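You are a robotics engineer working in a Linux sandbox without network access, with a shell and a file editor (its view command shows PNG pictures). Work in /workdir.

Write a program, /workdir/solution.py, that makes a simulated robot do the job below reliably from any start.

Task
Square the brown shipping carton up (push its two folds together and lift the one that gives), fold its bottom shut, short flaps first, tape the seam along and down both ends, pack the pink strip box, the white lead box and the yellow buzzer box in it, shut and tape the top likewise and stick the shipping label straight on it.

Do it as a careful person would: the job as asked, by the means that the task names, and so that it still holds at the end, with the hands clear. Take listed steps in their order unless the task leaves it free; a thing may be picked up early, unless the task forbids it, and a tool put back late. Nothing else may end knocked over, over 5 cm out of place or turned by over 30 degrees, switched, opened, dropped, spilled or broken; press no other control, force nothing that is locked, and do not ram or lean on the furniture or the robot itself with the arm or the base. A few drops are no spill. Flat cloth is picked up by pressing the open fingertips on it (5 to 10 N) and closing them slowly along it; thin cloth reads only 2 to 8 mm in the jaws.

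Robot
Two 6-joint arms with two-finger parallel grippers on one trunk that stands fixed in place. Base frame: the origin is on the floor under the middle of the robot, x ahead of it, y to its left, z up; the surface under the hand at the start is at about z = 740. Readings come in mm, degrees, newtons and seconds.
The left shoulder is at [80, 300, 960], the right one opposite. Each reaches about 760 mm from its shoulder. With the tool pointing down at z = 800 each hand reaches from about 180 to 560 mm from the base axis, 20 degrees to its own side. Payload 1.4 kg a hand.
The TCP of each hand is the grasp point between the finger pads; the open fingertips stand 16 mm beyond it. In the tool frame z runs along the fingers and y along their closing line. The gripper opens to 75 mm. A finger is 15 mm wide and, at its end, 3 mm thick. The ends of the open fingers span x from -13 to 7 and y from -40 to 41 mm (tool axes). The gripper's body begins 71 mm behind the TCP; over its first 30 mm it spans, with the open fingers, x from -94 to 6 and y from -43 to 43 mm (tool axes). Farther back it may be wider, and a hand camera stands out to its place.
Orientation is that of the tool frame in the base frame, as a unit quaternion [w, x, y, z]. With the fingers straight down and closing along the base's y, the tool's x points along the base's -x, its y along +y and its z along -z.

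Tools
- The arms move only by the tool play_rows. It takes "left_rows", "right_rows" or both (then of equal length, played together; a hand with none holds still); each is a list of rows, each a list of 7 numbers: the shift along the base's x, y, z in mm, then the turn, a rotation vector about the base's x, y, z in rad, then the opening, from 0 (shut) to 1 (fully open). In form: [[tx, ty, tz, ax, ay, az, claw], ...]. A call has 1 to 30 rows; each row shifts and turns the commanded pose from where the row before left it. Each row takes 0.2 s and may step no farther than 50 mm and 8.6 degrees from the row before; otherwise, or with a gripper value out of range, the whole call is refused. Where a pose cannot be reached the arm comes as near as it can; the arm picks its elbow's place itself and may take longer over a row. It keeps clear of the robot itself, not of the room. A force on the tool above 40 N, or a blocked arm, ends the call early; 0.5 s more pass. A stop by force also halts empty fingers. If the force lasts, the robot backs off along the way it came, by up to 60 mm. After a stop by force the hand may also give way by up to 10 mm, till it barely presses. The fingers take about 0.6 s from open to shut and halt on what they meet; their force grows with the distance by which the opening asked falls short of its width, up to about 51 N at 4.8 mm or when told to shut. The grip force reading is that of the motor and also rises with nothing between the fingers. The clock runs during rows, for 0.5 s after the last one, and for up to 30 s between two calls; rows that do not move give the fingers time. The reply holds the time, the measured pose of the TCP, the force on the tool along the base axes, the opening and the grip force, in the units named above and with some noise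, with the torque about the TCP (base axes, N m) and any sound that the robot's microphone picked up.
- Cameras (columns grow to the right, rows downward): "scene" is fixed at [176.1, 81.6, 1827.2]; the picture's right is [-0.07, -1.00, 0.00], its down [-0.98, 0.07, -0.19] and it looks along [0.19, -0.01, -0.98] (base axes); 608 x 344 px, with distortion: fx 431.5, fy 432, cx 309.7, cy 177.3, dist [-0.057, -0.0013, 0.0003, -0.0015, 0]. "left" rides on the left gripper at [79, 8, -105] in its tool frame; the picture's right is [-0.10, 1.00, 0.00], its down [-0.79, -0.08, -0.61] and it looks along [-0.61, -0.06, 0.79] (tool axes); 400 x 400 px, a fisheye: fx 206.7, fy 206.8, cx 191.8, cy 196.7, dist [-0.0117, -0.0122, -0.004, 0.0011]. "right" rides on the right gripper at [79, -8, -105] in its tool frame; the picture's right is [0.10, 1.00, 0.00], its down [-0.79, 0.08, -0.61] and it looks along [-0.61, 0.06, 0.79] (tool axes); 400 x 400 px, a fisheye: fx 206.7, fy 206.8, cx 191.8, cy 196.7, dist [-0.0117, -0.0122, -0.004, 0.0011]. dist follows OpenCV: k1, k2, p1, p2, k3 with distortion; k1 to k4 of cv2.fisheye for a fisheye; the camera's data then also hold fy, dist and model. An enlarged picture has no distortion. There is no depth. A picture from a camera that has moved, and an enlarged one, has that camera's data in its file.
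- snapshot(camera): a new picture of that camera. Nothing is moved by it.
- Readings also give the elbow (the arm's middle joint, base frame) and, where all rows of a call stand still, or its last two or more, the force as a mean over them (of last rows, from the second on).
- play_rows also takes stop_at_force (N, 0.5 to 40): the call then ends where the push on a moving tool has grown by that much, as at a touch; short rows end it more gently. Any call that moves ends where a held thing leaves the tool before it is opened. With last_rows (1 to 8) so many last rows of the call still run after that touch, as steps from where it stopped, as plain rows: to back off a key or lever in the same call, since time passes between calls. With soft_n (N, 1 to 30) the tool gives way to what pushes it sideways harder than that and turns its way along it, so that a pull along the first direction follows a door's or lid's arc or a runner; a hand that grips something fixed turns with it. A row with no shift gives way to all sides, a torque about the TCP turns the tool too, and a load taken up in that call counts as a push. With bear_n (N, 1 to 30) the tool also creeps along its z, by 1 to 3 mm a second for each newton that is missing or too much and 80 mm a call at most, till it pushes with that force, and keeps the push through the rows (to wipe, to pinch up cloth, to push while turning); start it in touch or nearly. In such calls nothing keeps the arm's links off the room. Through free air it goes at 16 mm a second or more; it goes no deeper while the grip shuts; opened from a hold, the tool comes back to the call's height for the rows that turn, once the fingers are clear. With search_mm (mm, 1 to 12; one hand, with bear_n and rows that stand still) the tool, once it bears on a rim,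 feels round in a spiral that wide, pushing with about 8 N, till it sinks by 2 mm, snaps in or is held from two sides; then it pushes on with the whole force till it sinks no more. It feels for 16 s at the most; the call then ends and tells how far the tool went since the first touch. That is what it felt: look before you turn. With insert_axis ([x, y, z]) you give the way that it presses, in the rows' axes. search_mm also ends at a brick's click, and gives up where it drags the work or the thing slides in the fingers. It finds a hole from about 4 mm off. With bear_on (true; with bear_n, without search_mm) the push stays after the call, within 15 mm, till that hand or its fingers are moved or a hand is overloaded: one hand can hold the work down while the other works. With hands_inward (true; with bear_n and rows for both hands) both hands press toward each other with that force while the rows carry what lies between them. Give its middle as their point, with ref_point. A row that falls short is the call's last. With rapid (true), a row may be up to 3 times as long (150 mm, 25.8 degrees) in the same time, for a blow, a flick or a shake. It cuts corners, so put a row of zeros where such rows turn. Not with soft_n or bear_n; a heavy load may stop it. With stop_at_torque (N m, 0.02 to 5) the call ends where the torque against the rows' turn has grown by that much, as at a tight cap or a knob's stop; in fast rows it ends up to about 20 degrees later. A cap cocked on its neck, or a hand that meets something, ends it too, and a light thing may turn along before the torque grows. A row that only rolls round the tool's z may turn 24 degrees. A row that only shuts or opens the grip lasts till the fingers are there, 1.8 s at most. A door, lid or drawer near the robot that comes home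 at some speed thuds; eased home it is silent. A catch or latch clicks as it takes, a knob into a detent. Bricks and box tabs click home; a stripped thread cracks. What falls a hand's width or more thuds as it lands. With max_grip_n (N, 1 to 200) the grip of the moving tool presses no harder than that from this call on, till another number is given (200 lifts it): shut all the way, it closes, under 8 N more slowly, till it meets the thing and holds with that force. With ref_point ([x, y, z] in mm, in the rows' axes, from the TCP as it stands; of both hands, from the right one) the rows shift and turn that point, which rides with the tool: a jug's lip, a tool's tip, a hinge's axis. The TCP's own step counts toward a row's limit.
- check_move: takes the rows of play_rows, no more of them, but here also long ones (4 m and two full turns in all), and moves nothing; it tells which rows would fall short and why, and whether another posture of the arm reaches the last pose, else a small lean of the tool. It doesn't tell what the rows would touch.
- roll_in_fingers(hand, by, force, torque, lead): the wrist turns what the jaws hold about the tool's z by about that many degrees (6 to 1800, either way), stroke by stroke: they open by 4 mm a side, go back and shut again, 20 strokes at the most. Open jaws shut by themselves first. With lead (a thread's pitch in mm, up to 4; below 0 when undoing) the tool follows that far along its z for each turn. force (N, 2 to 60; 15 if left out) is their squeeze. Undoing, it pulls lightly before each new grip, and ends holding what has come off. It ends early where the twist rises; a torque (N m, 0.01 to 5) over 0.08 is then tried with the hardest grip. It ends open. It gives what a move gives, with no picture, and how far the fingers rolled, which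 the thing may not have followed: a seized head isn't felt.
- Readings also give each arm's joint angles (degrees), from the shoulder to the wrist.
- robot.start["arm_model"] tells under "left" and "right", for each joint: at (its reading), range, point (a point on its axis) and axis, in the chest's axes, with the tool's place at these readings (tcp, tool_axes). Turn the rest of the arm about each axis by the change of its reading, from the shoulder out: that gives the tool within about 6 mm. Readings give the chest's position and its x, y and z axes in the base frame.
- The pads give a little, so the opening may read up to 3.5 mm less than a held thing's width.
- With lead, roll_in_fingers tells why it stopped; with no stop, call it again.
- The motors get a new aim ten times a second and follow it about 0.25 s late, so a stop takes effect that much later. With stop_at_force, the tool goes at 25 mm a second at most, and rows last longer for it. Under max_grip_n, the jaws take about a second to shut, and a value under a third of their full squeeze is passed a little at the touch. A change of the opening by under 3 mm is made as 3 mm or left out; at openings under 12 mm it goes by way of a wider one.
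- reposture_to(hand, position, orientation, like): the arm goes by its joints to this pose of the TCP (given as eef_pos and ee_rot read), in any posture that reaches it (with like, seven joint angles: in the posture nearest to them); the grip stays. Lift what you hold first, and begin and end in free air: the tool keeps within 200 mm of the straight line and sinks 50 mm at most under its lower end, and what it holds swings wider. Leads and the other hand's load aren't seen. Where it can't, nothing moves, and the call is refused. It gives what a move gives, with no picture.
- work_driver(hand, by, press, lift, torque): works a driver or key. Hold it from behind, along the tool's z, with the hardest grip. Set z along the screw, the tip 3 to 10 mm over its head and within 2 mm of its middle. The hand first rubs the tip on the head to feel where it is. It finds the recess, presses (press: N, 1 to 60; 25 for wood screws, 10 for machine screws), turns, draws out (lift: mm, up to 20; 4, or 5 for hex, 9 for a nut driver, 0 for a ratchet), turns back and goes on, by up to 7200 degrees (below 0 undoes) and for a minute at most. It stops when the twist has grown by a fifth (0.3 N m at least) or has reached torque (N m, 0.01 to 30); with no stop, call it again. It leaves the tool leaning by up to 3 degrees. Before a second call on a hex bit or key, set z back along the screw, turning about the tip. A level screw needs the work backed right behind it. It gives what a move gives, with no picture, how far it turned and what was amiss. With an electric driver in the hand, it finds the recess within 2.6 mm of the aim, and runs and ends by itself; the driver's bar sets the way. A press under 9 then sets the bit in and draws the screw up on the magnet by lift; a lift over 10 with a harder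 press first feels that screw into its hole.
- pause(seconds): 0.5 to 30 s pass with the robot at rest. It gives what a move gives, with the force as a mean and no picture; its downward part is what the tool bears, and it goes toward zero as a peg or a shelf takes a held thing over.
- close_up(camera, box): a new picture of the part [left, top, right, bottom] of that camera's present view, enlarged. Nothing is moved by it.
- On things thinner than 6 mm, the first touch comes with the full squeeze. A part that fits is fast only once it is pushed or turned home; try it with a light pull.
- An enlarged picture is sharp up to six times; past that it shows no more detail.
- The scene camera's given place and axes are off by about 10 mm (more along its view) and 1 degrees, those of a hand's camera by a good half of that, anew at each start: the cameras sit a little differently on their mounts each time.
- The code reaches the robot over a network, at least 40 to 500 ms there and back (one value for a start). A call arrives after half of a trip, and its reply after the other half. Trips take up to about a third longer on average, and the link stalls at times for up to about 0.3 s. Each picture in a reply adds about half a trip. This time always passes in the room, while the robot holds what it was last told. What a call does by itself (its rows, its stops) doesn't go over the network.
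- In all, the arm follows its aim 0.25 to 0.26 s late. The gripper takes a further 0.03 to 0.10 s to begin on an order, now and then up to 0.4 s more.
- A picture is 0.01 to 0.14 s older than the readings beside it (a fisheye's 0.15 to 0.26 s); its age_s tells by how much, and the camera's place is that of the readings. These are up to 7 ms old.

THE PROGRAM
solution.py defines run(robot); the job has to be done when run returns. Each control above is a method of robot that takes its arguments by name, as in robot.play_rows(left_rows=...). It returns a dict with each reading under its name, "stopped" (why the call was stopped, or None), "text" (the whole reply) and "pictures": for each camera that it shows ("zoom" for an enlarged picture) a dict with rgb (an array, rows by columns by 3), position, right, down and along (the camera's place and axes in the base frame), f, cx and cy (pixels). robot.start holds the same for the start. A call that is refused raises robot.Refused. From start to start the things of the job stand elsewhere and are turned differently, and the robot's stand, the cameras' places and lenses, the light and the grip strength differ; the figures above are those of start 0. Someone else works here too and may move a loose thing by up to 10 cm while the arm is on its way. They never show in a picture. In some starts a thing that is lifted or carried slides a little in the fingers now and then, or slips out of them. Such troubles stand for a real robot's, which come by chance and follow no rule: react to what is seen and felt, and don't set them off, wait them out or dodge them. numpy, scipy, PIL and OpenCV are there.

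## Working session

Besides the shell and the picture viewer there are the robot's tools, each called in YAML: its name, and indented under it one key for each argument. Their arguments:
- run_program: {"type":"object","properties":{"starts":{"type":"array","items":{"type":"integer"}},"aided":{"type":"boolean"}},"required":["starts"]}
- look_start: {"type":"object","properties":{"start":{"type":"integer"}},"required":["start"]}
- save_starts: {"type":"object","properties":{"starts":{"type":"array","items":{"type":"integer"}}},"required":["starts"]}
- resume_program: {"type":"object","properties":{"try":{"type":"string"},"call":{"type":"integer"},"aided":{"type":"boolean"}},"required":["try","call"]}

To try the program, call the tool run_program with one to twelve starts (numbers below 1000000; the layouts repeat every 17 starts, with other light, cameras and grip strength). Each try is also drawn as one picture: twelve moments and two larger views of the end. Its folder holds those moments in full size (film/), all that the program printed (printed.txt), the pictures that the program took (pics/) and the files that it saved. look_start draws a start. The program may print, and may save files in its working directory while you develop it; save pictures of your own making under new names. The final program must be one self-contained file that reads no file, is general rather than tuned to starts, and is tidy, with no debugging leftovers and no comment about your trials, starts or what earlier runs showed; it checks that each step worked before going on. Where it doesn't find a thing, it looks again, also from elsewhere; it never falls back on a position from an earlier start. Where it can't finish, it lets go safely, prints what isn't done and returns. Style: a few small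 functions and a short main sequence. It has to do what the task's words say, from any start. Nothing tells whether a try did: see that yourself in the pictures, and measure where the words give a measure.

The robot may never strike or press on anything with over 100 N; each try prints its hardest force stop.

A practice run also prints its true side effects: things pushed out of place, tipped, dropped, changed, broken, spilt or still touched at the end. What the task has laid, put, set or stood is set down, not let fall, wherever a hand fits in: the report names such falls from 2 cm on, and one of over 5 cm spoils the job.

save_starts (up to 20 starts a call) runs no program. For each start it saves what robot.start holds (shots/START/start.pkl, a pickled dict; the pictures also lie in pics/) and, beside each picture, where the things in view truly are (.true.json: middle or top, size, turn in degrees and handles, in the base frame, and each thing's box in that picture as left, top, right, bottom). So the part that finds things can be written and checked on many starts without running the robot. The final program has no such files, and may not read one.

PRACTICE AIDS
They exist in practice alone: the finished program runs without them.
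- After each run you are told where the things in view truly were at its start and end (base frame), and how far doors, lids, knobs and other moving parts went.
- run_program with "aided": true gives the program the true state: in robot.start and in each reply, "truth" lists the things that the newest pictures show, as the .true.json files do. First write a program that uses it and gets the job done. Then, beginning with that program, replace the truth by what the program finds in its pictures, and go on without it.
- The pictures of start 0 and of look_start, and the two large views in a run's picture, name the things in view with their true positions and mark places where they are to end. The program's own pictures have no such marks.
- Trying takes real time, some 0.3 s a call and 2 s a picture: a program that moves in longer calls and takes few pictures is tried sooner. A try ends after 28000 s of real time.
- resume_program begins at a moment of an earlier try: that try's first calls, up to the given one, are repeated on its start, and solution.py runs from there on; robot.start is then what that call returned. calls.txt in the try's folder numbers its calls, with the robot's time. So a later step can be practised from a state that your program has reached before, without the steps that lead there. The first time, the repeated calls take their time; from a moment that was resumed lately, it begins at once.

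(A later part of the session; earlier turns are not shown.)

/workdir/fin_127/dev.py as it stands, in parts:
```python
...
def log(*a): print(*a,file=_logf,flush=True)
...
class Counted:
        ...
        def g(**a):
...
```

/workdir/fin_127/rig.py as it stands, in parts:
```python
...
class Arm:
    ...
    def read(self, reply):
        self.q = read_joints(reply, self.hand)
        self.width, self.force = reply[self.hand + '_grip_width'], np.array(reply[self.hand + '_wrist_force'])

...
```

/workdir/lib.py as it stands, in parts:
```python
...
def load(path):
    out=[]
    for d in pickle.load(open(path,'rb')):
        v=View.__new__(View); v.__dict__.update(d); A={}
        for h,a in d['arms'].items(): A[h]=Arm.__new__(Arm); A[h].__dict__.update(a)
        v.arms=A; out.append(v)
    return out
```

```bash
cd /workdir && c(){ sed 's/np\.\(float\|int\)64//g; s/array//g' | cut -c1-170; }; for s in 80; do echo "### $s"; sed -n '250,283p;550,562p' runs/127_start$s/log.txt | c; done; echo "### 69"; sed -n '205,285p' runs/127_start69/log.txt | c
```

```text
### 80
    near 24 8 [-26.1  19.6  56.6]
    near 32 9 [-26.2  28.1  53.3]
    near 41 9 [-26.2  37.8  48.4]
    near 54 8 [-26.6  48.9  39.1]
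   #76 t1085 slr [421.4 -73.2 843. ] yaw -6.0 tip 0 w=92 n=65 f=79 l=89 r=89 fit 0.29 | off [ 0.7 -1.8] -0.4 f+10 tip 0
   #77 t1096 slr [421.5 -74.2 843. ] yaw -5.4 tip 0 w=92 n=48 f=43 l=89 r=89 fit 0.33 | off [ 2.1 -1.3] 0.0  tip 0
== 9 tape_seam call 852 t1096
site (10, 20, 4) worth 10
shy 0
   #78 t1113 slr [421.  -73.9 843. ] yaw -6.3 tip 0 w=92 n=48 f=43 l=89 r=89 fit 0.35 | off [ 1.5 -1. ] -0.8  tip 0
   slid t1124 l at [370.2  64.7 828.3] err [ 5.1 -2.4  2.7] 1.6deg F [0.4 3.5 2.1] w 56.3
   slid t1124 r at [ 425.4 -181.5  826.8] err [-6.1  5.8  1.3] 2.3deg F [ 4.1 -5.8  1.3] w 56.3
   #79 t1127 slr [399.4 -57.6 843. ] yaw 45.4 tip 0 w=92 n=48 f=43 l=89 r=89 fit 0.39 | off [ 1. -1.] -0.8  tip 0
shy 0
   #80 t1133 slr [399.7 -57.9 843. ] yaw 45.4 tip 0 w=92 n=48 f=43 l=89 r=89 fit 0.39 | off [ 1.3 -1.3] -0.8  tip 0
   slid t1142 l at [367.5  60.7 830.1] err [ 2.5 -6.4  4.6] 1.9deg F [2.6 0.9 0.7] w 56.7
   slid t1142 r at [ 430.6 -182.6  827. ] err [-0.9  4.7  1.5] 1.1deg F [ 2.1 -1.4 -0.3] w 56.0
   #81 t1145 slr [401.1 -59.6 843. ] yaw 47.9 tip 0 w=92 n=48 f=43 l=89 r=89 fit 0.40 | off [ 1. -1.] -0.9  tip 0
turning grip 25 10
    gun score 1.55
   #82 t1160 gun [ 478. -503.] 36 err [ 0.1 -1.2] -1.1 ['s', 'r']
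    arrived [ 0.9  0.6 -1.3]
   grip t1167 r at [ 455.5 -540.9  763.3] err [ 1.6  0.5 -0.7] 0.8deg F [-3.2  2.8  2.4] w 22.0
   #83 t1177 sl [400.1 -60.4 843. ] yaw 49.0 tip 0 w=92 n=47 f=44 l=89 r=89 fit 0.38 | off [-0.  -1.7] 0.2  tip 0
   #84 t1190 s [399.1 -61.1 843. ] yaw 49.2 tip 0 w=92 n=96 f=79 l=89 r=89 fit 0.36 | off [ 0.1 -1. ] -0.1 n+5 f-10 tip 0
     ready roller [155.6  -0.3 -30.4] F [-0.7 -0.2 -2. ] w 21.7 grip off [-5.8 -7.7 -3.8]
     up roller [126.2   2.6 -19. ] F [ 5.7  0.6 -7.3] w 21.7 
     over roller [95.1 -1.6 16.6] F [ 5.9  2.8 -4.5] w 21.7 
     first half roller [11.2  2.  14. ] F [4.6 3.2 2.5] w 21.7 grip off [-4.6 -5.1 -2.5]
STOP stopped in row 2 (left hand): the force on the tool passed its limit at 40 N (the readings are from after the stop); the commanded pose is now the measured one [] []
STOP  [('right', '9', '7.0')] []
STOP  [('right', '1', '13.0')] []
STOP  [('right', '1', '19.0')] []
STOP  [('right', '1', '26.0')] []
     away roller [-139.7   51.8   -7.1] F [-0.5 -0.7  6.7] w 22.0 
     HEARD heard: thud
ANCHOR right False [-0.3 -3.   0.  -2.2  4.9 -1.6] time: 1497.0
left_eef_pos: [308.3, 357.5, 1051.9]
left_ee_rot: [0.24, -0.099, 0.965, 0.027]
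left_wrist_force: [1.1, 0.0, 1.4]
left_torque: [0.01, -0.12, -0.06]
left_grip_width: 74.9
left_grasp_force: 
    gun score 1.51
   #88 t1507 gun [ 473. -511.] 36 err [ 0.2 -1. ] -1.3 ['s', 'r']
   #89 t1507 s [206.3 -52.7 843. ] yaw 49.3 tip 0 w=92 n=96 f=79 l=89 r=89 fit -0.78 | off [-221.3 -294.7] -37.7 n+6 f-12 tip 0
MISHAP the carton is not as it should be call 1245 
### 69
    near 57 7 [-27.9  52.3  37.7]
   #63 t1135 slr [424.6 -69.4 843. ] yaw -5.3 tip 0 w=92 n=65 f=69 l=89 r=89 fit 0.25 | off [0.7 1.6] 0.0  tip 0
   #64 t1147 slr [423.  -72.6 843. ] yaw -5.6 tip 0 w=92 n=48 f=44 l=89 r=89 fit 0.35 | off [0.  0.4] -0.4  tip 0
== 9 tape_seam call 755 t1147
site (20, 40, 12) worth 10
shy 0
   #65 t1166 slr [423.  -71.3 843. ] yaw -6.1 tip 0 w=92 n=48 f=44 l=89 r=89 fit 0.34 | off [0.  1.7] -0.9  tip 0
STOP stopped in row 9 (right hand): the held thing left the tool; the commanded pose is now the measured one [] []
   slid t1182 l at [361.2  78.5 828. ] err [ 2.2 -2.9  2.4] 0.9deg F [-1.7  2.6  0.6] w 54.6
   slid t1182 r at [ 453.2 -159.1  824.3] err [-4.7  2.6 -1.2] 1.3deg F [ 5.  -4.7  1.6] w 56.4
   #66 t1185 slr [409.9 -39.8 843. ] yaw 55.7 tip 0 w=92 n=48 f=44 l=89 r=89 fit 0.36 | off [0.6 1.5] -0.9  tip 0
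turning grip 25 10
    gun score 1.46
   #67 t1204 gun [ 538. -471.] 37 err [ 0.9 -1.2] -0.6 ['s', 'r']
    arrived [ 0.2 -0.1  0.3]
   grip t1215 r at [ 514.4 -509.3  764.2] err [-0.1  0.2  0.2] 0.1deg F [-3.5  3.1  3.8] w 21.9
   #68 t1225 sl [408.7 -38.8 843. ] yaw 56.1 tip 0 w=92 n=47 f=44 l=89 r=89 fit 0.38 | off [-0.5  2.6] -0.4  tip 0
   #69 t1239 s [408.5 -39.7 843. ] yaw 56.0 tip 0 w=92 n=90 f=80 l=89 r=89 fit 0.39 | off [-0.3  3. ] -1.0 f-9 tip 0
     ready roller [155.6   0.1 -32.5] F [-1.2 -0.8 -2.2] w 21.9 grip off [-2.3 -4.  -9.3]
     up roller [125.9  -0.3 -20.9] F [ 5.1  0.8 -7.2] w 21.9 
     over roller [93.1 -1.5 16. ] F [ 5.2  3.2 -3.6] w 21.9 
     first half roller [ 8.   0.5 14.1] F [2.3 1.3 0.9] w 21.9 grip off [-1.8 -0.4 -8.5]
     second half roller [-87.4  -4.4  13.5] F [0.8 0.1 3.8] w 21.9 
     edge roller [-100.6   -2.3   13.9] F [ 1.1 -1.4  2.4] w 21.9 
     round roller [-135.8   -1.2  -21.5] F [-0.9 -0.6 -1.7] w 21.9 
     down roller [-126.5   -0.6  -53.2] F [-5.9 -0.5 -1.3] w 21.9 grip off [ -1.9   0.6 -10.1]
     cut roller [-131.8    9.7  -48.5] F [-5.2  2.3 -3.6] w 21.9 
     away roller [-158.5    1.2  -69.6] F [ 1.1 -1.6 -2. ] w 21.9 
    gun score 1.69
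   #73 t1339 gun [ 557. -481.] 35 err [1.4 1.3] 0.5 ['s', 'r']
   #74 t1339 s [410.3 -41.6 843. ] yaw 56.4 tip 0 w=92 n=90 f=80 l=89 r=89 fit 0.29 | off [0.6 2.3] -0.8 n+37 f+27 tip 0
camera left (-40, 62, 0, 230) 10 0.99
camera right (100, 15, -40, 230) 10 0.65
   #76 t1356 slr [410.2 -42.7 843. ] yaw 56.9 tip 0 w=92 n=51 f=51 l=89 r=89 fit 0.38 | off [0.4 1.2] -0.4  tip 0
MISHAP the tape does not hold the seam call 878 
   #77 t1376 sr [409.6 -41.2 843. ] yaw 56.5 tip 0 w=92 n=51 f=53 l=93 r=85 fit 0.50 | off [-0.1  2.6] -0.7 l+4 tip 0
    gun score 1.98
   #78 t1376 gun [ 553. -481.] 35 err [-2.5  1.7] 0.1 ['s', 'r']
    label score 2.51
   #79 t1376 label [ 534. -286.] 4 err [-1.6  2.4] -0.6 ['s', 'r']
site (40, 40, 12) worth 10
turning grip 25 10
    gun score 1.60
   #80 t1393 gun [ 557. -484.] 34 err [ 0.7 -1. ] -0.1 ['s', 'r']
    arrived [-1.1  0.4  0.6]
   grip t1402 r at [ 533.1 -522.3  765.6] err [ 1.5 -1.   1.6] 0.3deg F [-3.6  3.3  1.8] w 21.9
STOP stopped in row 5 (right hand): the held thing left the tool; the commanded pose is now the measured one [] ['right']
MISHAP something slipped out of the fingers call 909 
   #81 t1422 sr [409.5 -41.2 843. ] yaw 56.3 tip 0 w=92 n=59 f=54 l=95 r=87 fit 0.48 | off [-0.2  2.7] -0.9 n+6 l+6 tip 0
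    gun score 1.97
   #82 t1422 gun [ 553. -507.] 35 err [-1.7  2.1] -0.5 ['s', 'r']
    label score 2.45
   #83 t1422 label [ 533. -286.] 4 err [-2.   2.6] -0.6 ['s', 'r']
site (40, 40, 12) worth 10
turning grip 30 10
    gun score 1.57
   #84 t1439 gun [ 556. -509.] 35 err [1.8 0.8] -0.3 ['s', 'r']
    arrived [-0.9  0.5  1.1]
   grip t1444 r at [ 531.4 -546.7  763.3] err [-0.5  0.2 -0.7] 0.3deg F [ 1.1 -0.3  2.3] w 21.9
   #85 t1456 sl [409.4 -41.7 843. ] yaw 56.9 tip 0 w=92 n=52 f=50 l=95 r=87 fit 0.35 | off [-0.4  2.2] -0.3 l+6 tip 0
   #86 t1470 s [409.4 -42.6 843. ] yaw 57.0 tip 0 w=92 n=90 f=79 l=95 r=87 fit 0.42 | off [-0.3  3. ] -1.0 f-10 l+5 tip 0
     ready roller [152.8  -0.7 -34.9] F [ 0.7 -0.  -1.8] w 21.9 grip off [-2.9 -2.7 -1.2]
     up roller [126.3  -0.3 -20.7] F [ 5.1  1.2 -7.2] w 21.9 
     over roller [94.3  0.2 17. ] F [ 6.9  3.5 -3.3] w 21.9 
     first half roller [ 9.8 -0.  13.4] F [4.8 1.7 2.3] w 21.9 grip off [-1.5 -2.1 -2.2]
     second half roller [-90.5  -1.9  13.8] F [ 0.9 -1.1  4.8] w 21.9 
     edge roller [-99.5  -2.   13.8] F [0.9 1.  4.3] w 21.9 
     round roller [-134.   -0.  -20.] F [-0.7  0.6 -1.4] w 21.9 
     down roller [-125.7    0.4  -53.7] F [-6.3  0.2 -1.5] w 21.9 grip off [-2.4  0.1 -3.5]
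     HEARD heard: snap
     cut roller [-131.9    8.9  -50.8] F [-3.8  3.3 -5.9] w 21.9 
     away roller [-157.2    2.2  -68.7] F [ 1.6 -0.9 -1.9] w 21.9 
    gun score 1.62
   #90 t1570 gun [ 572. -521.] 37 err [1.5 1. ] -0.1 ['s', 'r']
   #91 t1570 s [410.7 -43.8 843. ] yaw 57.0 tip 0 w=92 n=90 f=79 l=95 r=87 fit 0.40 | off [-0.1  3.1] -1.0 f-11 l+5 tip 0
camera left (-40, 62, 0, 230) 10 0.99
camera right (100, 15, -40, 230) 10 0.65
   #93 t1587 slr [411.3 -45.1 843. ] yaw 57.7 tip 0 w=92 n=92 f=89 l=95 r=87 fit 0.36 | off [0.6 1.5] -0.2 l+5 tip 0
    bare [(0), (0), (24)]
MISHAP the tape does not cover the seam and both its ends call 1020 
   #94 t1607 sr [410.3 -43.6 843. ] yaw 57.0 tip 0 w=92 n=80 f=78 l=94 r=86 fit 0.53 | off [-0.4  3.1] -1.0 n-10 f-13 l+4 r-4 tip 0
```

```bash
cd /workdir && cat > /tmp/s1.py <<'E'
import glob,re,sys
for d in sorted(glob.glob('runs/12[0-9]_start*')+glob.glob('runs/11[0-9]_start*')):
    try: T=open(d+'/trace.txt').read().split('\n'); L=open(d+'/log.txt').read()
    except: continue
    calls=[int(x) for x in re.findall(r'MISHAP something slipped out of the fingers call (\d+)',L)]
    for c in calls:
        idx=[i for i,l in enumerate(T) if l.startswith('%d '%c)]
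        if not idx: continue
        i=idx[0]; j=max([k for k in range(i+1) if 'grip<pick' in T[k] or 'grip<take_label' in T[k]] or [i])
        ng=sum('grip<pick' in l for l in T[:i+1])
        f=lambda l:' '.join(l.split()[:4])
        print(d[5:],int(d.split('start')[1])%17,'pick#',ng,'|',f(T[j]),'|',f(T[i]),re.findall(r'in row (\d+)',T[i]))
E
python3 /tmp/s1.py; grep -c snap runs/127_start*/log.txt
```

```text
119_start23 6 pick# 3 | 148 t187.4 1 grip<pick<clear_site | 150 t191.6 11 move<travel<put ['7']
119_start24 7 pick# 8 | 674 t1049.6 1 grip<pick<fetch_box | 675 t1051.5 3 move<lift<pick ['3']
124_start45 11 pick# 8 | 608 t766.8 1 grip<pick<fetch_box | 610 t770.5 16 move<travel<reach ['6']
124_start45 11 pick# 14 | 1004 t1251.1 1 grip<pick<take_gun | 1006 t1253.0 5 move<lift<tape_seam ['1']
126_start58 7 pick# 19 | 1014 t1127.5 1 grip<pick<clear_site | 1017 t1131.0 3 move<put<clear_site ['1']
127_start69 1 pick# 9 | 907 t1402.0 1 grip<pick<take_gun | 909 t1405.5 5 move<lift<tape_seam ['5']
127_start77 9 pick# 2 | 130 t186.6 1 grip<pick<clear_site | 131 t188.4 3 move<lift<pick ['3']
127_start82 14 pick# 1 | 101 t154.1 1 grip<pick<clear_site | 103 t156.4 8 move<travel<put ['1']
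127_start82 14 pick# 10 | 867 t1176.1 1 grip<pick<take_gun | 870 t1180.1 13 move<travel<reach ['1']
127_start83 15 pick# 2 | 118 t166.8 1 grip<pick<clear_site | 120 t171.5 12 move<travel<put ['8']
127_start84 16 pick# 5 | 491 t656.8 1 grip<pick<take_gun | 493 t658.6 5 move<lift<tape_seam ['1']
runs/127_start69/log.txt:3
runs/127_start70/log.txt:1
runs/127_start71/log.txt:2
runs/127_start72/log.txt:1
runs/127_start73/log.txt:1
runs/127_start75/log.txt:2
runs/127_start77/log.txt:1
runs/127_start80/log.txt:2
runs/127_start81/log.txt:2
runs/127_start82/log.txt:2
runs/127_start83/log.txt:0
runs/127_start84/log.txt:1
```

```bash
cd /workdir && cat > /tmp/s2.py <<'E'
import glob,re,sys
for d in sorted(glob.glob('runs/12[0-9]_start*')):
    try: L=open(d+'/log.txt').read()
    except: continue
    for m in re.finditer(r'ready roller.*?away roller[^\n]*\n(.*?)(?=\n== |ready roller|\Z)',L,re.S):
        s=m[0]; g=re.findall(r'grip off (\[.*?\])',s)
        res='nohold' if 'does not hold' in s else 'nocover' if 'does not cover' in s else 'ok' if 'bare' in s else '?'
        print(d[5:],int(d.split('start')[1])%17,'snap' if 'snap' in s else '----',res,g[0] if g else '',re.findall(r'up roller (\[.*?\])',s)[0],re.findall(r'cut roller (\[.*?\])',s))
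E
python3 /tmp/s2.py | sed 's/  */ /g' > /tmp/s2.txt; grep -v "snap ok" /tmp/s2.txt; echo; grep -c "snap ok" /tmp/s2.txt; grep "snap ok" /tmp/s2.txt | awk '{print $0}' | grep "^12[467]" | sed -E 's/\] \[.*//' | awk '{printf "%s; ", $NF}'
```

```text
124_start39 5 ---- nohold [-19.1 -1.9 -1.6] [123.9 -48.8 18.9] ['[-125.2 -92.6 114. ]']
124_start44 10 ---- ok [-2.5 -6.8 -4.9] [126.2 -2.1 -21. ] ['[-130.7 6.9 -48.4]']
124_start45 11 ---- nohold [ -4.4 -2.2 -10.2] [126. -0.1 -17.8] ['[-131.7 8.8 -46.8]']
124_start49 15 ---- ok [-1.1 -0.9 1.3] [125.9 -0.8 -21.2] ['[-131.8 8.9 -49.7]']
126_start53 2 ---- ok [-2.8 -4.2 -0.2] [125.8 1.3 -19.6] ['[-131.8 7.8 -50.2]']
126_start58 7 ---- nohold [-2.1 -2.8 -5.3] [125.9 -0.2 -21.2] ['[-132.1 8.4 -47.1]']
126_start60 9 ---- ok [-6. -2. -4.5] [125.9 1.7 -17.9] ['[-131.5 5.1 -48.4]']
126_start63 12 snap nohold [-2. -6.5 -0.8] [126.2 -4. -21.8] ['[-130.8 7.7 -46. ]']
126_start63 12 snap nohold [-3.6 -8.3 -0.4] [126.4 -3.5 -23.5] ['[-131. 8. -46.5]']
126_start63 12 ---- nohold [-5.7 -6.5 -6.1] [126.2 -3.2 -23.6] ['[-131.5 12.1 -46.2]']
126_start63 12 snap nohold [-5.6 -6.4 -6.6] [126.1 -4.4 -24.3] ['[-131.1 10.3 -46.5]']
126_start67 16 ---- ok [-0.6 -0.8 2.1] [126. -0.4 -19.1] ['[-131.5 6.5 -49.9]']
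127_start69 1 ---- nohold [-2.3 -4. -9.3] [125.9 -0.3 -20.9] ['[-131.8 9.7 -48.5]']
127_start69 1 snap nocover [-2.9 -2.7 -1.2] [126.3 -0.3 -20.7] ['[-131.9 8.9 -50.8]']
127_start69 1 snap nocover [ 0.5 -3.9 -2.6] [126.1 -0.3 -19.4] ['[-131.4 5.7 -50.6]']
127_start70 2 ---- ok [ 2.8 -1. 3.3] [125.7 -2.5 -17.9] ['[-131.8 8.9 -47.7]']
127_start72 4 ---- nohold [-1.4 -3.1 -7.4] [126. -0.2 -21.4] ['[-131.5 7.7 -47.9]']
127_start72 4 ---- nohold [ -2. -3.4 -10.1] [126. -0.5 -20.2] ['[-131.1 9.1 -48.4]']
127_start72 4 ---- ? [-3.8 -3.6 -2.2] [126.1 1.4 -19.6] ['[-131.7 7.8 -51.1]']
127_start73 5 ---- ok [-1.8 -3.6 -1.2] [126.1 -0.2 -19.6] ['[-131.6 7.3 -50.8]']
127_start77 9 ---- nohold [-2.2 -4.3 -8.8] [126.4 0.6 -19.6] ['[-131.6 0.5 -52.6]']
127_start77 9 ---- ok [-6.6 -4.3 -5.6] [126. 0.1 -17.4] ['[-132.6 3.4 -51.7]']
127_start80 12 snap ? [-5.8 -7.7 -3.8] [126.2 2.6 -19. ] ['[-29.2 65.6 16.2]']
127_start82 14 ---- nohold [ 0.7 -3.2 -10.6] [125.9 0.9 -20.3] ['[-131.2 7. -49.8]']
127_start84 16 ---- ok [-3. -3.6 1.3] [126.2 0.6 -19.9] ['[-131.9 8.3 -50.6]']

47
-0.9; -3.4; -3.8; -3.4; 1.9; -3.3; 4.1; 1.2; 1.9; -3.7; 2.5; 0.3; -4.2; -4.; 2.5; -2.3; 3.9; -1.; -0.7; 3.5; -4.6; -1.6; -2.3; 2.6; 2.; 4.3; -1.6; -0.9; 2.3; 2.; -1.3; 1.4; 1.3; 6.4; -0.3; -0.3; 0.1; -0.8; 3.9; 1.; -4.4; -4.2; 2.9; 2.1; -2.9; -3.8; 1.8; 
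```

```bash
cd /workdir && cat L.py | head -40; cat lk.py; ls runs/127_start72/looks | grep gun_held | tr '\n' ' '; cat > /tmp/g1.py <<'E'
import os,sys,glob
os.environ['MODS']='kin cam plan rig mask cal see things carton hands track world handle fold job'; exec(open('/workdir/L.py').read())
np.set_printoptions(precision=1,suppress=True,linewidth=200)
for f in sorted(glob.glob('runs/127_start72/looks/*gun_held*'))[:4]:
    d=pickle.load(open(f,'rb')); 
    for v in d['views']:
        for t in v['truth'] or []:
            if 'gun' in t['name']: print(f[-16:],v['camera'],t)
E
python3 /tmp/g1.py
```

```text
import sys,pickle,glob,json,os,time,re,types
def log(*a): print(*a)
for _f in os.environ.get('MODS','kin cam plan rig mask cal see things carton hands').split():
    if os.path.exists('/workdir/fin/%s.py'%_f): exec(compile(re.sub(r'^from [a-z]+ import \*$','',open('/workdir/fin/%s.py'%_f).read(),flags=re.M),'/workdir/fin/%s.py'%_f,'exec'))
np.set_printoptions(precision=2,suppress=True,linewidth=200)
_l=open('/workdir/lib.py').read(); exec(_l[_l.index('def lastrun'):_l.index('HP=')]); exec(_l[_l.index('def load'):])
def layout(n):
    T={}
    for f in glob.glob('/workdir/shots/%d/pics/*.true.json'%(n%17)):
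        for t in json.load(open(f))['things']: T[t['name']]=t
    return T
def things(V): return {t['name']:t for v in V for t in v.truth or []}
def fake_rig(V):
    r=Rig.__new__(Rig); r.arms={h:copy.copy(a) for h,a in V[0].arms.items()}; r.scene_shift=np.eye(4); r.blocks={}
    r.robot=types.SimpleNamespace(start={'pictures':{'scene':{'position':next(v for v in V if v.camera=='scene').given[:3,3]}}}); return r
def calviews(d):
    V=load(d+'/cal.pkl'); Ts,P,errs,sh=pickle.load(open(d+'/fit.pkl','rb')); rig=fake_rig(V); rig.scene_shift=sh
    for v in V:
        for h,a in v.arms.items(): a.offset,a.mount=errs[h]
        rig.correct(v)
    G=pose(R=turn(Z,(errs['left'][0][0]+errs['right'][0][0])/2))
    return V,P,G
CAL=sorted(glob.glob('/workdir/runs/09[89]_*')+['/workdir/runs/097_start%d'%n for n in (1,5,8)],key=lambda d:int(d.split('start')[1]))
def look(run,n):
    s=pickle.load(open(glob.glob('/workdir/runs/%s*/looks/%03d_*'%(run,n))[0],'rb')); V=[]
    for d in s['views']:
        v=View.__new__(View); v.__dict__.update(d); v.arms={}
        for h,a in d['arms'].items(): v.arms[h]=Arm.__new__(Arm); v.arms[h].__dict__.update(a)
        V.append(v)
    s['views']=V; return s
# lk.py run n1 n2 ... [cams] : montage of kept looks
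import sys,glob,pickle,cv2,numpy as np
d=glob.glob('/workdir/runs/%s*'%sys.argv[1])[0]; cams=[a for a in sys.argv[2:] if a.isalpha()]; cams=cams[0] if cams else 'slr'; H=int(__import__('os').environ.get('H',300))
rows=[]
for a in sys.argv[2:]:
    if a.isalpha(): continue
    s=pickle.load(open(glob.glob(d+'/looks/%03d_*'%int(a))[0],'rb'))
    ims=[cv2.resize(v['rgb'],None,fx=H/v['rgb'].shape[0],fy=H/v['rgb'].shape[0],interpolation=cv2.INTER_AREA if H<v['rgb'].shape[0] else cv2.INTER_CUBIC) for v in s['views'] if v['camera'][0] in cams]
    if ims: im=np.ascontiguousarray(np.hstack(ims)); cv2.putText(im,a,(4,18),0,0.6,(255,255,0),2); rows.append(im)
W=1300; lines=[[]]
for r in rows:
    if sum(x.shape[1] for x in lines[-1])+r.shape[1]>W and lines[-1]: lines.append([])
    lines[-1].append(r)
lines=[np.hstack(l) for l in lines]; W=max(l.shape[1] for l in lines)
cv2.imwrite('/workdir/pics/m.png',np.vstack([np.pad(l,((0,0),(0,W-l.shape[1]),(0,0))) for l in lines])[...,::-1])
035_gun_held.pkl 036_gun_held.pkl 037_gun_held.pkl 051_gun_held.pkl 052_gun_held.pkl 053_gun_held.pkl 094_gun_held.pkl 095_gun_held.pkl 096_gun_held.pkl 107_gun_held.pkl 108_gun_held.pkl 109_gun_held.pkl 035_gun_held.pkl right {'name': 'red tape gun', 'centre': [586.0, -251.0, 998.0], 'size': [307.0, 125.0, 58.0], 'yaw': 124.0, 'tilt': 95, 'foot_top_z': [830.0, 1165.0], 'handles': [[596.0, -273.0, 1090.0]]}
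035_gun_held.pkl scene {'name': 'red tape gun', 'centre': [586.0, -251.0, 998.0], 'size': [307.0, 125.0, 58.0], 'yaw': 124.0, 'tilt': 95, 'foot_top_z': [830.0, 1165.0], 'handles': [[596.0, -273.0, 1090.0]]}
036_gun_held.pkl right {'name': 'red tape gun', 'centre': [464.0, -136.0, 1051.0], 'size': [307.0, 125.0, 58.0], 'yaw': 119.0, 'tilt': 95, 'foot_top_z': [884.0, 1218.0], 'handles': [[466.0, -150.0, 1145.0]]}
036_gun_held.pkl scene {'name': 'red tape gun', 'centre': [464.0, -136.0, 1051.0], 'size': [307.0, 125.0, 58.0], 'yaw': 119.0, 'tilt': 95, 'foot_top_z': [884.0, 1218.0], 'handles': [[466.0, -150.0, 1145.0]]}
037_gun_held.pkl right {'name': 'red tape gun', 'centre': [237.0, 74.0, 985.0], 'size': [307.0, 125.0, 58.0], 'yaw': -36.0, 'tilt': 93, 'foot_top_z': [847.0, 1124.0], 'handles': [[167.0, 126.0, 1023.0]]}
037_gun_held.pkl scene {'name': 'red tape gun', 'centre': [237.0, 74.0, 985.0], 'size': [307.0, 125.0, 58.0], 'yaw': -36.0, 'tilt': 93, 'foot_top_z': [847.0, 1124.0], 'handles': [[167.0, 126.0, 1023.0]]}
051_gun_held.pkl right {'name': 'red tape gun', 'centre': [586.0, -263.0, 996.0], 'size': [307.0, 125.0, 58.0], 'yaw': 134.0, 'tilt': 91, 'foot_top_z': [830.0, 1162.0], 'handles': [[602.0, -280.0, 1088.0]]}
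051_gun_held.pkl scene {'name': 'red tape gun', 'centre': [586.0, -263.0, 996.0], 'size': [307.0, 125.0, 58.0], 'yaw': 134.0, 'tilt': 91, 'foot_top_z': [830.0, 1162.0], 'handles': [[602.0, -280.0, 1088.0]]}
```

```bash
cd /workdir && H=330 python3 lk.py 127_start72 35 36 51 52 94 95 107 108 109 r
```

```text
(no output)
```

View /workdir/pics/m.png

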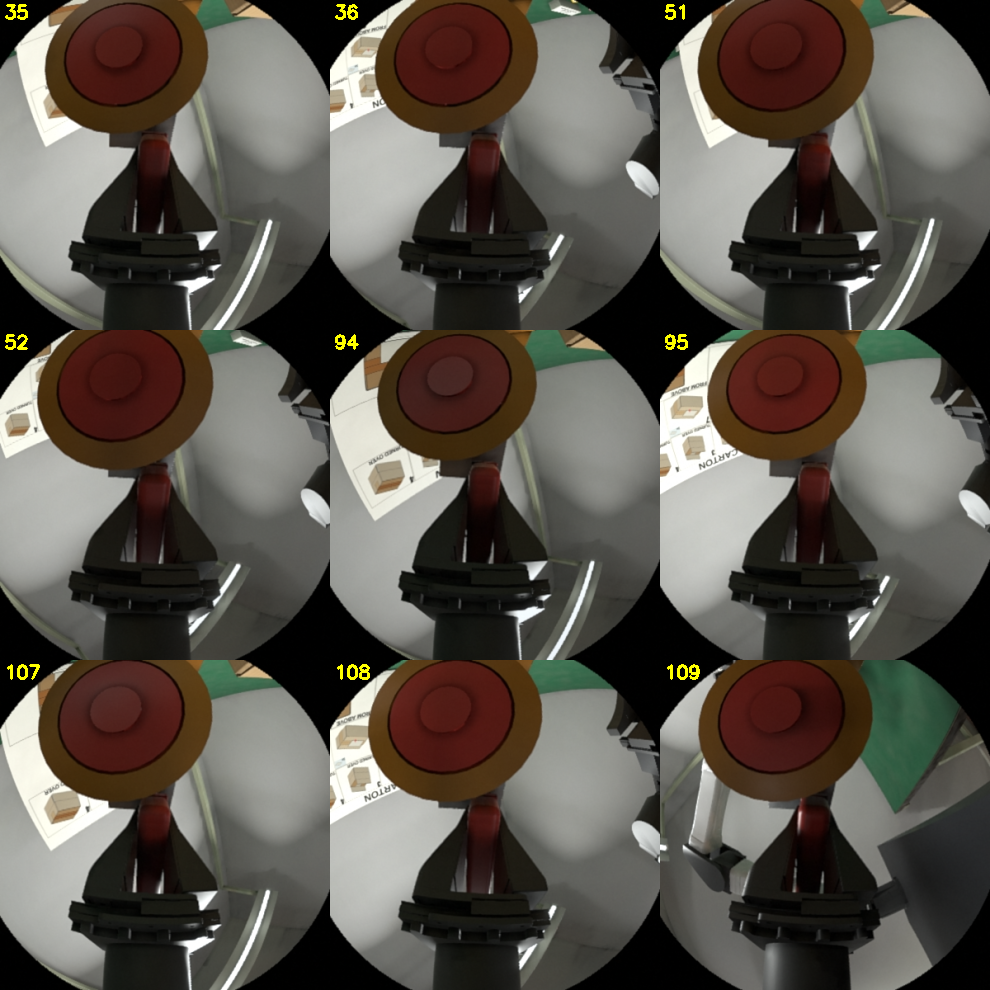

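```bash
cd /workdir && ls runs/127_start69/looks | grep seam | tr '\n' ' '; H=400 python3 lk.py 127_start69 75 92 $(ls runs/127_start69/looks | grep seam | tail -1 | cut -c1-3 | sed 's/^0//'); head -5 runs/127_start69/calls.txt; ls runs/127_start69
```

```text
037_seam.pkl 075_seam.pkl 092_seam.pkl 107_seam.pkl 1 1.8 s play_rows
2 4.2 s play_rows
3 4.6 s snapshot
4 5.1 s close_up
5 5.7 s close_up
calls.txt
ck00.pkl
ck01.pkl
ck02.pkl
ck03.pkl
ck04.pkl
ck05.pkl
ck06.pkl
ck07.pkl
ck08.pkl
ck09.pkl
film
film.png
log.txt
looks
pics
printed.txt
solution.py
trace.txt
```

View /workdir/pics/m.png

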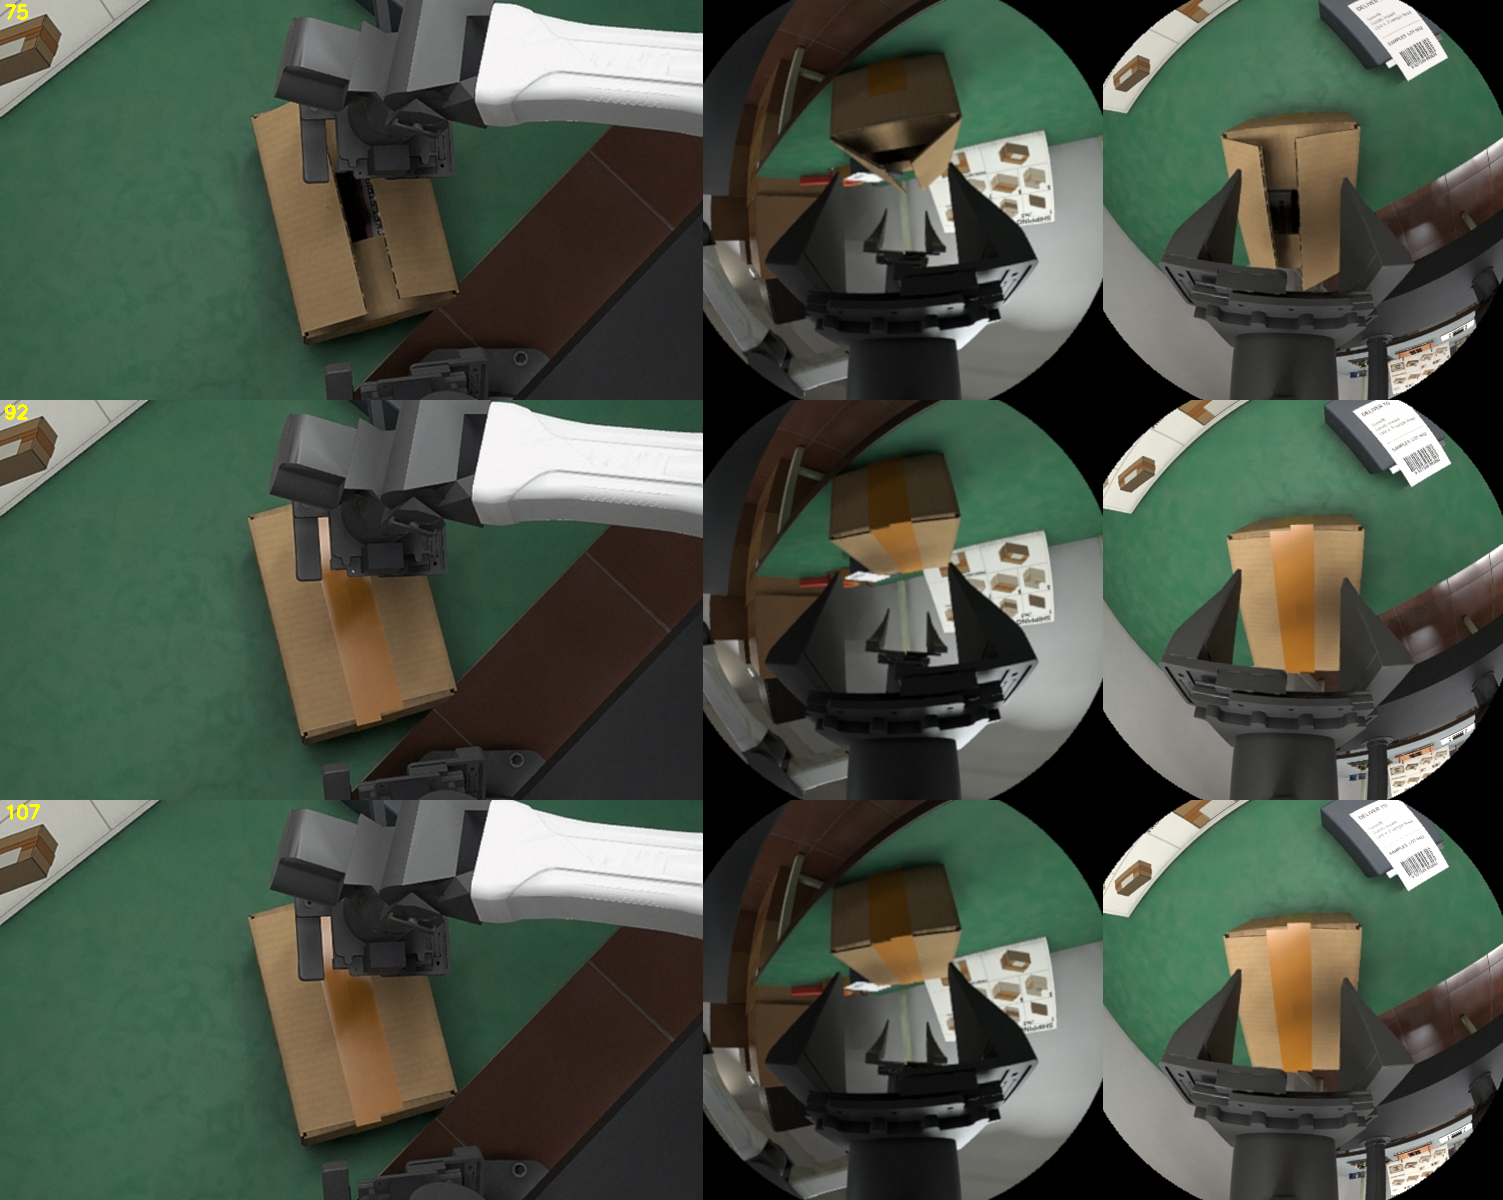

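```bash
cd /workdir && cat runs/127_start83/printed.txt | head; c(){ sed 's/np\.\(float\|int\)64//g; s/array//g' | cut -c1-170; }; grep -n -B3 -A22 "slipped out of the fingers call 610" runs/124_start45/log.txt | c; grep -n "^== " runs/124_start45/log.txt; sed -n 8,45p runs/127_start83/log.txt | c; grep -E "^(9[0-9][0-9]) " runs/127_start80/trace.txt | grep -B6 -A3 "40 N" | cut -c1-220
```

```text
165-   grip t767 l at [294.2 323.4 776.5] err [ 3.9  0.6 -0.8] 0.7deg F [-1.6 -1.3  2.2] w 54.0
166-     HEARD heard: thud
167-STOP stopped in row 6 (left hand): the held thing left the tool; the commanded pose is now the measured one [] ['left']
168:MISHAP something slipped out of the fingers call 610
169-   #49 t782 sl [386.5  36.7 843. ] yaw -0.7 tip 0 w=93 n=1 f=-2 l=-0 r=3 fit 0.61 | off [-1.1  0.4] -0.5  tip 0
170-    gun score 2.01
171-   #50 t782 gun [ 386. -490.] 22 err [0.4 2.1] -0.0 ['s', 'r']
172-    label score 2.54
173-   #51 t782 label [ 503. -342.] 1 err [-2.   1.9] 0.2 ['s', 'r']
174-    pink score 3.27
175-   #52 t782 pink [418. 397.] 0 err [-0.1 -2.4] -0.2 ['s', 'l']
176-    white score 2.22
177-   #53 t782 white [321. 275.] 154 err [ 1.3 -0.8] 0.6 ['s', 'l']
178-    yellow score 2.94
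179-   #54 t782 yellow [539. 400.] 100 err [-2.1 -2.9] 0.1 ['s', 'l']
180-parking white (0, 0, 0, 0) 10
181-     to (280, 400, 160) 10
182-    white score 2.23
183-   #55 t791 white [323. 276.] 154 err [2.7 0.3] 0.6 ['s', 'l']
184-    arrived [-1.6  0.5 -1.1]
185-   grip t799 l at [317.4 278.4 775.5] err [-2.6  1.2 -1.5] 0.4deg F [-0.1  0.6  0.6] w 54.0
186-    white score 1.88
187-   #56 t812 white [279. 398.] 160 err [ 1.5 -0. ] -0.1 ['s', 'l']
188-    white score 2.16
189-   #57 t817 white [278. 397.] 160 err [ 0.9 -0.2] -0.4 ['s', 'l']
190-    arrived [-0.7 -1.  -0.6]
1:== 0 survey call 0 t0
12:== 1 erect call 88 t106
63:== 2 fold_bottom_short_flaps call 236 t299
78:== 3 fold_long_flaps call 311 t387
94:== 4 tape_seam call 367 t454
140:== 5 turn_over call 510 t648
155:== 6 pack call 575 t731
227:== 7 fold_top_short_flaps call 768 t938
233:== 8 fold_long_flaps call 787 t965
251:== 9 tape_seam call 853 t1042
324:== 10 put_gun_back call 1115 t1404
331:== 11 stick_label call 1138 t1430
360:== 12 withdraw call 1240 t1555
    yellow score 4.12
    pink score 4.63
    white score 3.40
edge 145 wall 610 flat [307. -60.] -120 err [-0.3 -2. ] 0.9|gun [ 350. -435.] -1 err [0.9 1. ] 0.4|label [ 462. -290.] 1 err [-0.8  0.3] 0.1|yellow [415. 384.] 95 err [0.
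== 1 erect call 88 t108
parking white (180, 20, 40, 0) 3
     to (240, 385, 60) 10
    white score 4.12
   #2 t136 white [213. 367.] 61 err [0.7 1.3] -0.2 ['l']
    arrived [-1.4 -0.6  0.4]
   grip t144 l at [226.1 391.6 773.8] err [-0.5  0.5 -1.4] 0.3deg F [-2.2 -0.9  2.2] w 54.0
    white score 4.11
   #3 t154 white [241. 386.] 60 err [0.2 0.9] -0.2 ['l']
parking pink (0, 0, 0, 0) 10
     to (360, 475, 180) 10
    pink score 4.75
   #4 t160 pink [361. 252.] 145 err [ 1.4 -1.1] -0.2 ['s', 'l']
    arrived [ 1.   0.1 -0.9]
   grip t167 l at [362.  253.7 773.8] err [ 3.   0.5 -1.2] 0.5deg F [-2.8  0.2  1.5] w 51.1
STOP stopped in row 8 (left hand): the held thing left the tool; the commanded pose is now the measured one [] ['left']
MISHAP something slipped out of the fingers call 120 
   #5 t181 s [264.5 -32.2 744.7] yaw -30.6 tip 0 w=1 n=0 f=0 l=0 r=0 fit 0.26 | off [-0.7 -1.8] 0.1  tip 0
    gun score 1.97
   #6 t183 gun [ 348. -436.] -2 err [-0.5 -0.7] -0.4 ['s', 'r']
    label score 2.46
   #7 t183 label [ 461. -289.] 1 err [-1.6  1.3] 0.3 ['s', 'r']
    yellow score 2.04
   #8 t183 yellow None ['s', 'l']
camera left (-180, 15, -80, 230) 10 0.97
    yellow score 1.45
   #9 t190 yellow None ['s', 'l']
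    yellow score 1.85
   #10 t255 yellow None ['l', 'l', 'l', 'l', 'l', 'l', 'l', 'r', 'r', 'r', 'r', 'r', 'r', 'r', 's']
    yellow score 2.23
   #11 t255 yellow None ['l', 'l', 'l', 'l', 'l', 'l', 'l', 'r', 'r', 'r', 'r', 'r', 'r', 'r', 's']
MISHAP cannot find the yellow call 185 
   #12 t266 s [264.5 -32.2 744.7] yaw -30.6 tip 0 w=1 n=0 f=0 l=0 r=0 fit 0.26 | off [-0.8 -1.8] -0.0  tip 0
    gun score 1.94
939 t1206.5 1 move<firm<run_gun | r q [ -1.5  19.1 101.8  -8.   51.6   3. ] trail [ 0.3 -3.6  0.6 -4.8  0.6  0.9] F [ 6.3 -1.8 -4.5  1.   1.   2. ] w 21.7 g 55 
940 t1207.5 2 move<firm<run_gun | r q [ -1.4  19.2 103.9  -9.4  50.9   2.6] trail [ 0.4 -1.3  1.3 -2.5 -1.4 -2.7] F [ 3.7 -1.7  3.3 22.  56.   7. ] w 21.7 g 55 
941 t1209.2 5 move<firm<run_gun | r q [  1.4  14.8 110.4 -15.3  48.8   3.3] trail [ 0.4 -1.8  2.  -1.6 -1.5 -1.9] F [ 5.5 -1.5  1.6 17.  42.  10. ] w 21.7 g 55 
942 t1210.9 5 move<firm<run_gun | r q [  4.9   9.4 117.1 -17.7  45.2   4.9] trail [ 0.4 -1.5  2.1 -1.5 -1.4 -1.7] F [ 5.2 -1.   2.  18.  42.   8. ] w 21.7 g 55 
943 t1212.8 6 move<firm<run_gun | r q [  9.2   3.8 123.2 -19.7  40.7   5.8] trail [ 0.7 -1.6  2.1 -0.6 -1.5 -1.9] F [ 4.6 -0.3  2.  22.  38.   2. ] w 21.7 g 55 
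944 t1214.0 0 peek<gunlog<run_gun 
947 t1215.5 17 move<lay_tape<tape_seam | l q [-49.8  15.3 118.6  13.    3.9  -7.7] trail [ 39.8  27.9 -34.2  27.9 -64.9  25.4] F [-1.2  0.5  2.5  0.  -2.   1. ] w 0.0 g 0 stopped in row 2 (left hand): the force on the to
948 t1218.6 11 move<firm<run_gun | r q [ 22.2  -8.3 131.  -18.3  24.8  -2.3] trail [ 0.4 -0.6  1.1  2.4 -0.7 -1.3] F [ 5.1  0.3  1.9 19.  23.   3. ] w 21.7 g 55 
949 t1221.1 13 move<firm<run_gun | r q [ 34.9 -14.8 135.2 -17.1  10.4  -6.9] trail [  9.7  -2.3   2.3   3.8 -10.6  -3.5] F [ 4.2  0.7  4.   8.  20.   2. ] w 21.7 g 55 
950 t1222.0 4 send<move<firm | r q [ 35.  -14.8 135.2 -17.1  10.4  -6.9] trail [  9.6  -2.3   2.3   3.8 -10.6  -3.5] F [ 3.8  1.1  3.7 10.  10.   1. ] w 21.7 g 55 
```

```bash
cd /workdir && H=400 python3 lk.py 127_start80 85 86 && cp pics/m.png pics/m1.png; ls runs/127_start80/looks | sed -n 84,90p | tr '\n' ' '
```

```text
084_carton.pkl 085_gun_held.pkl 086_gun_held.pkl 087_gun_held.pkl 088_gun.pkl 089_carton.pkl 090_carton.pkl 
```

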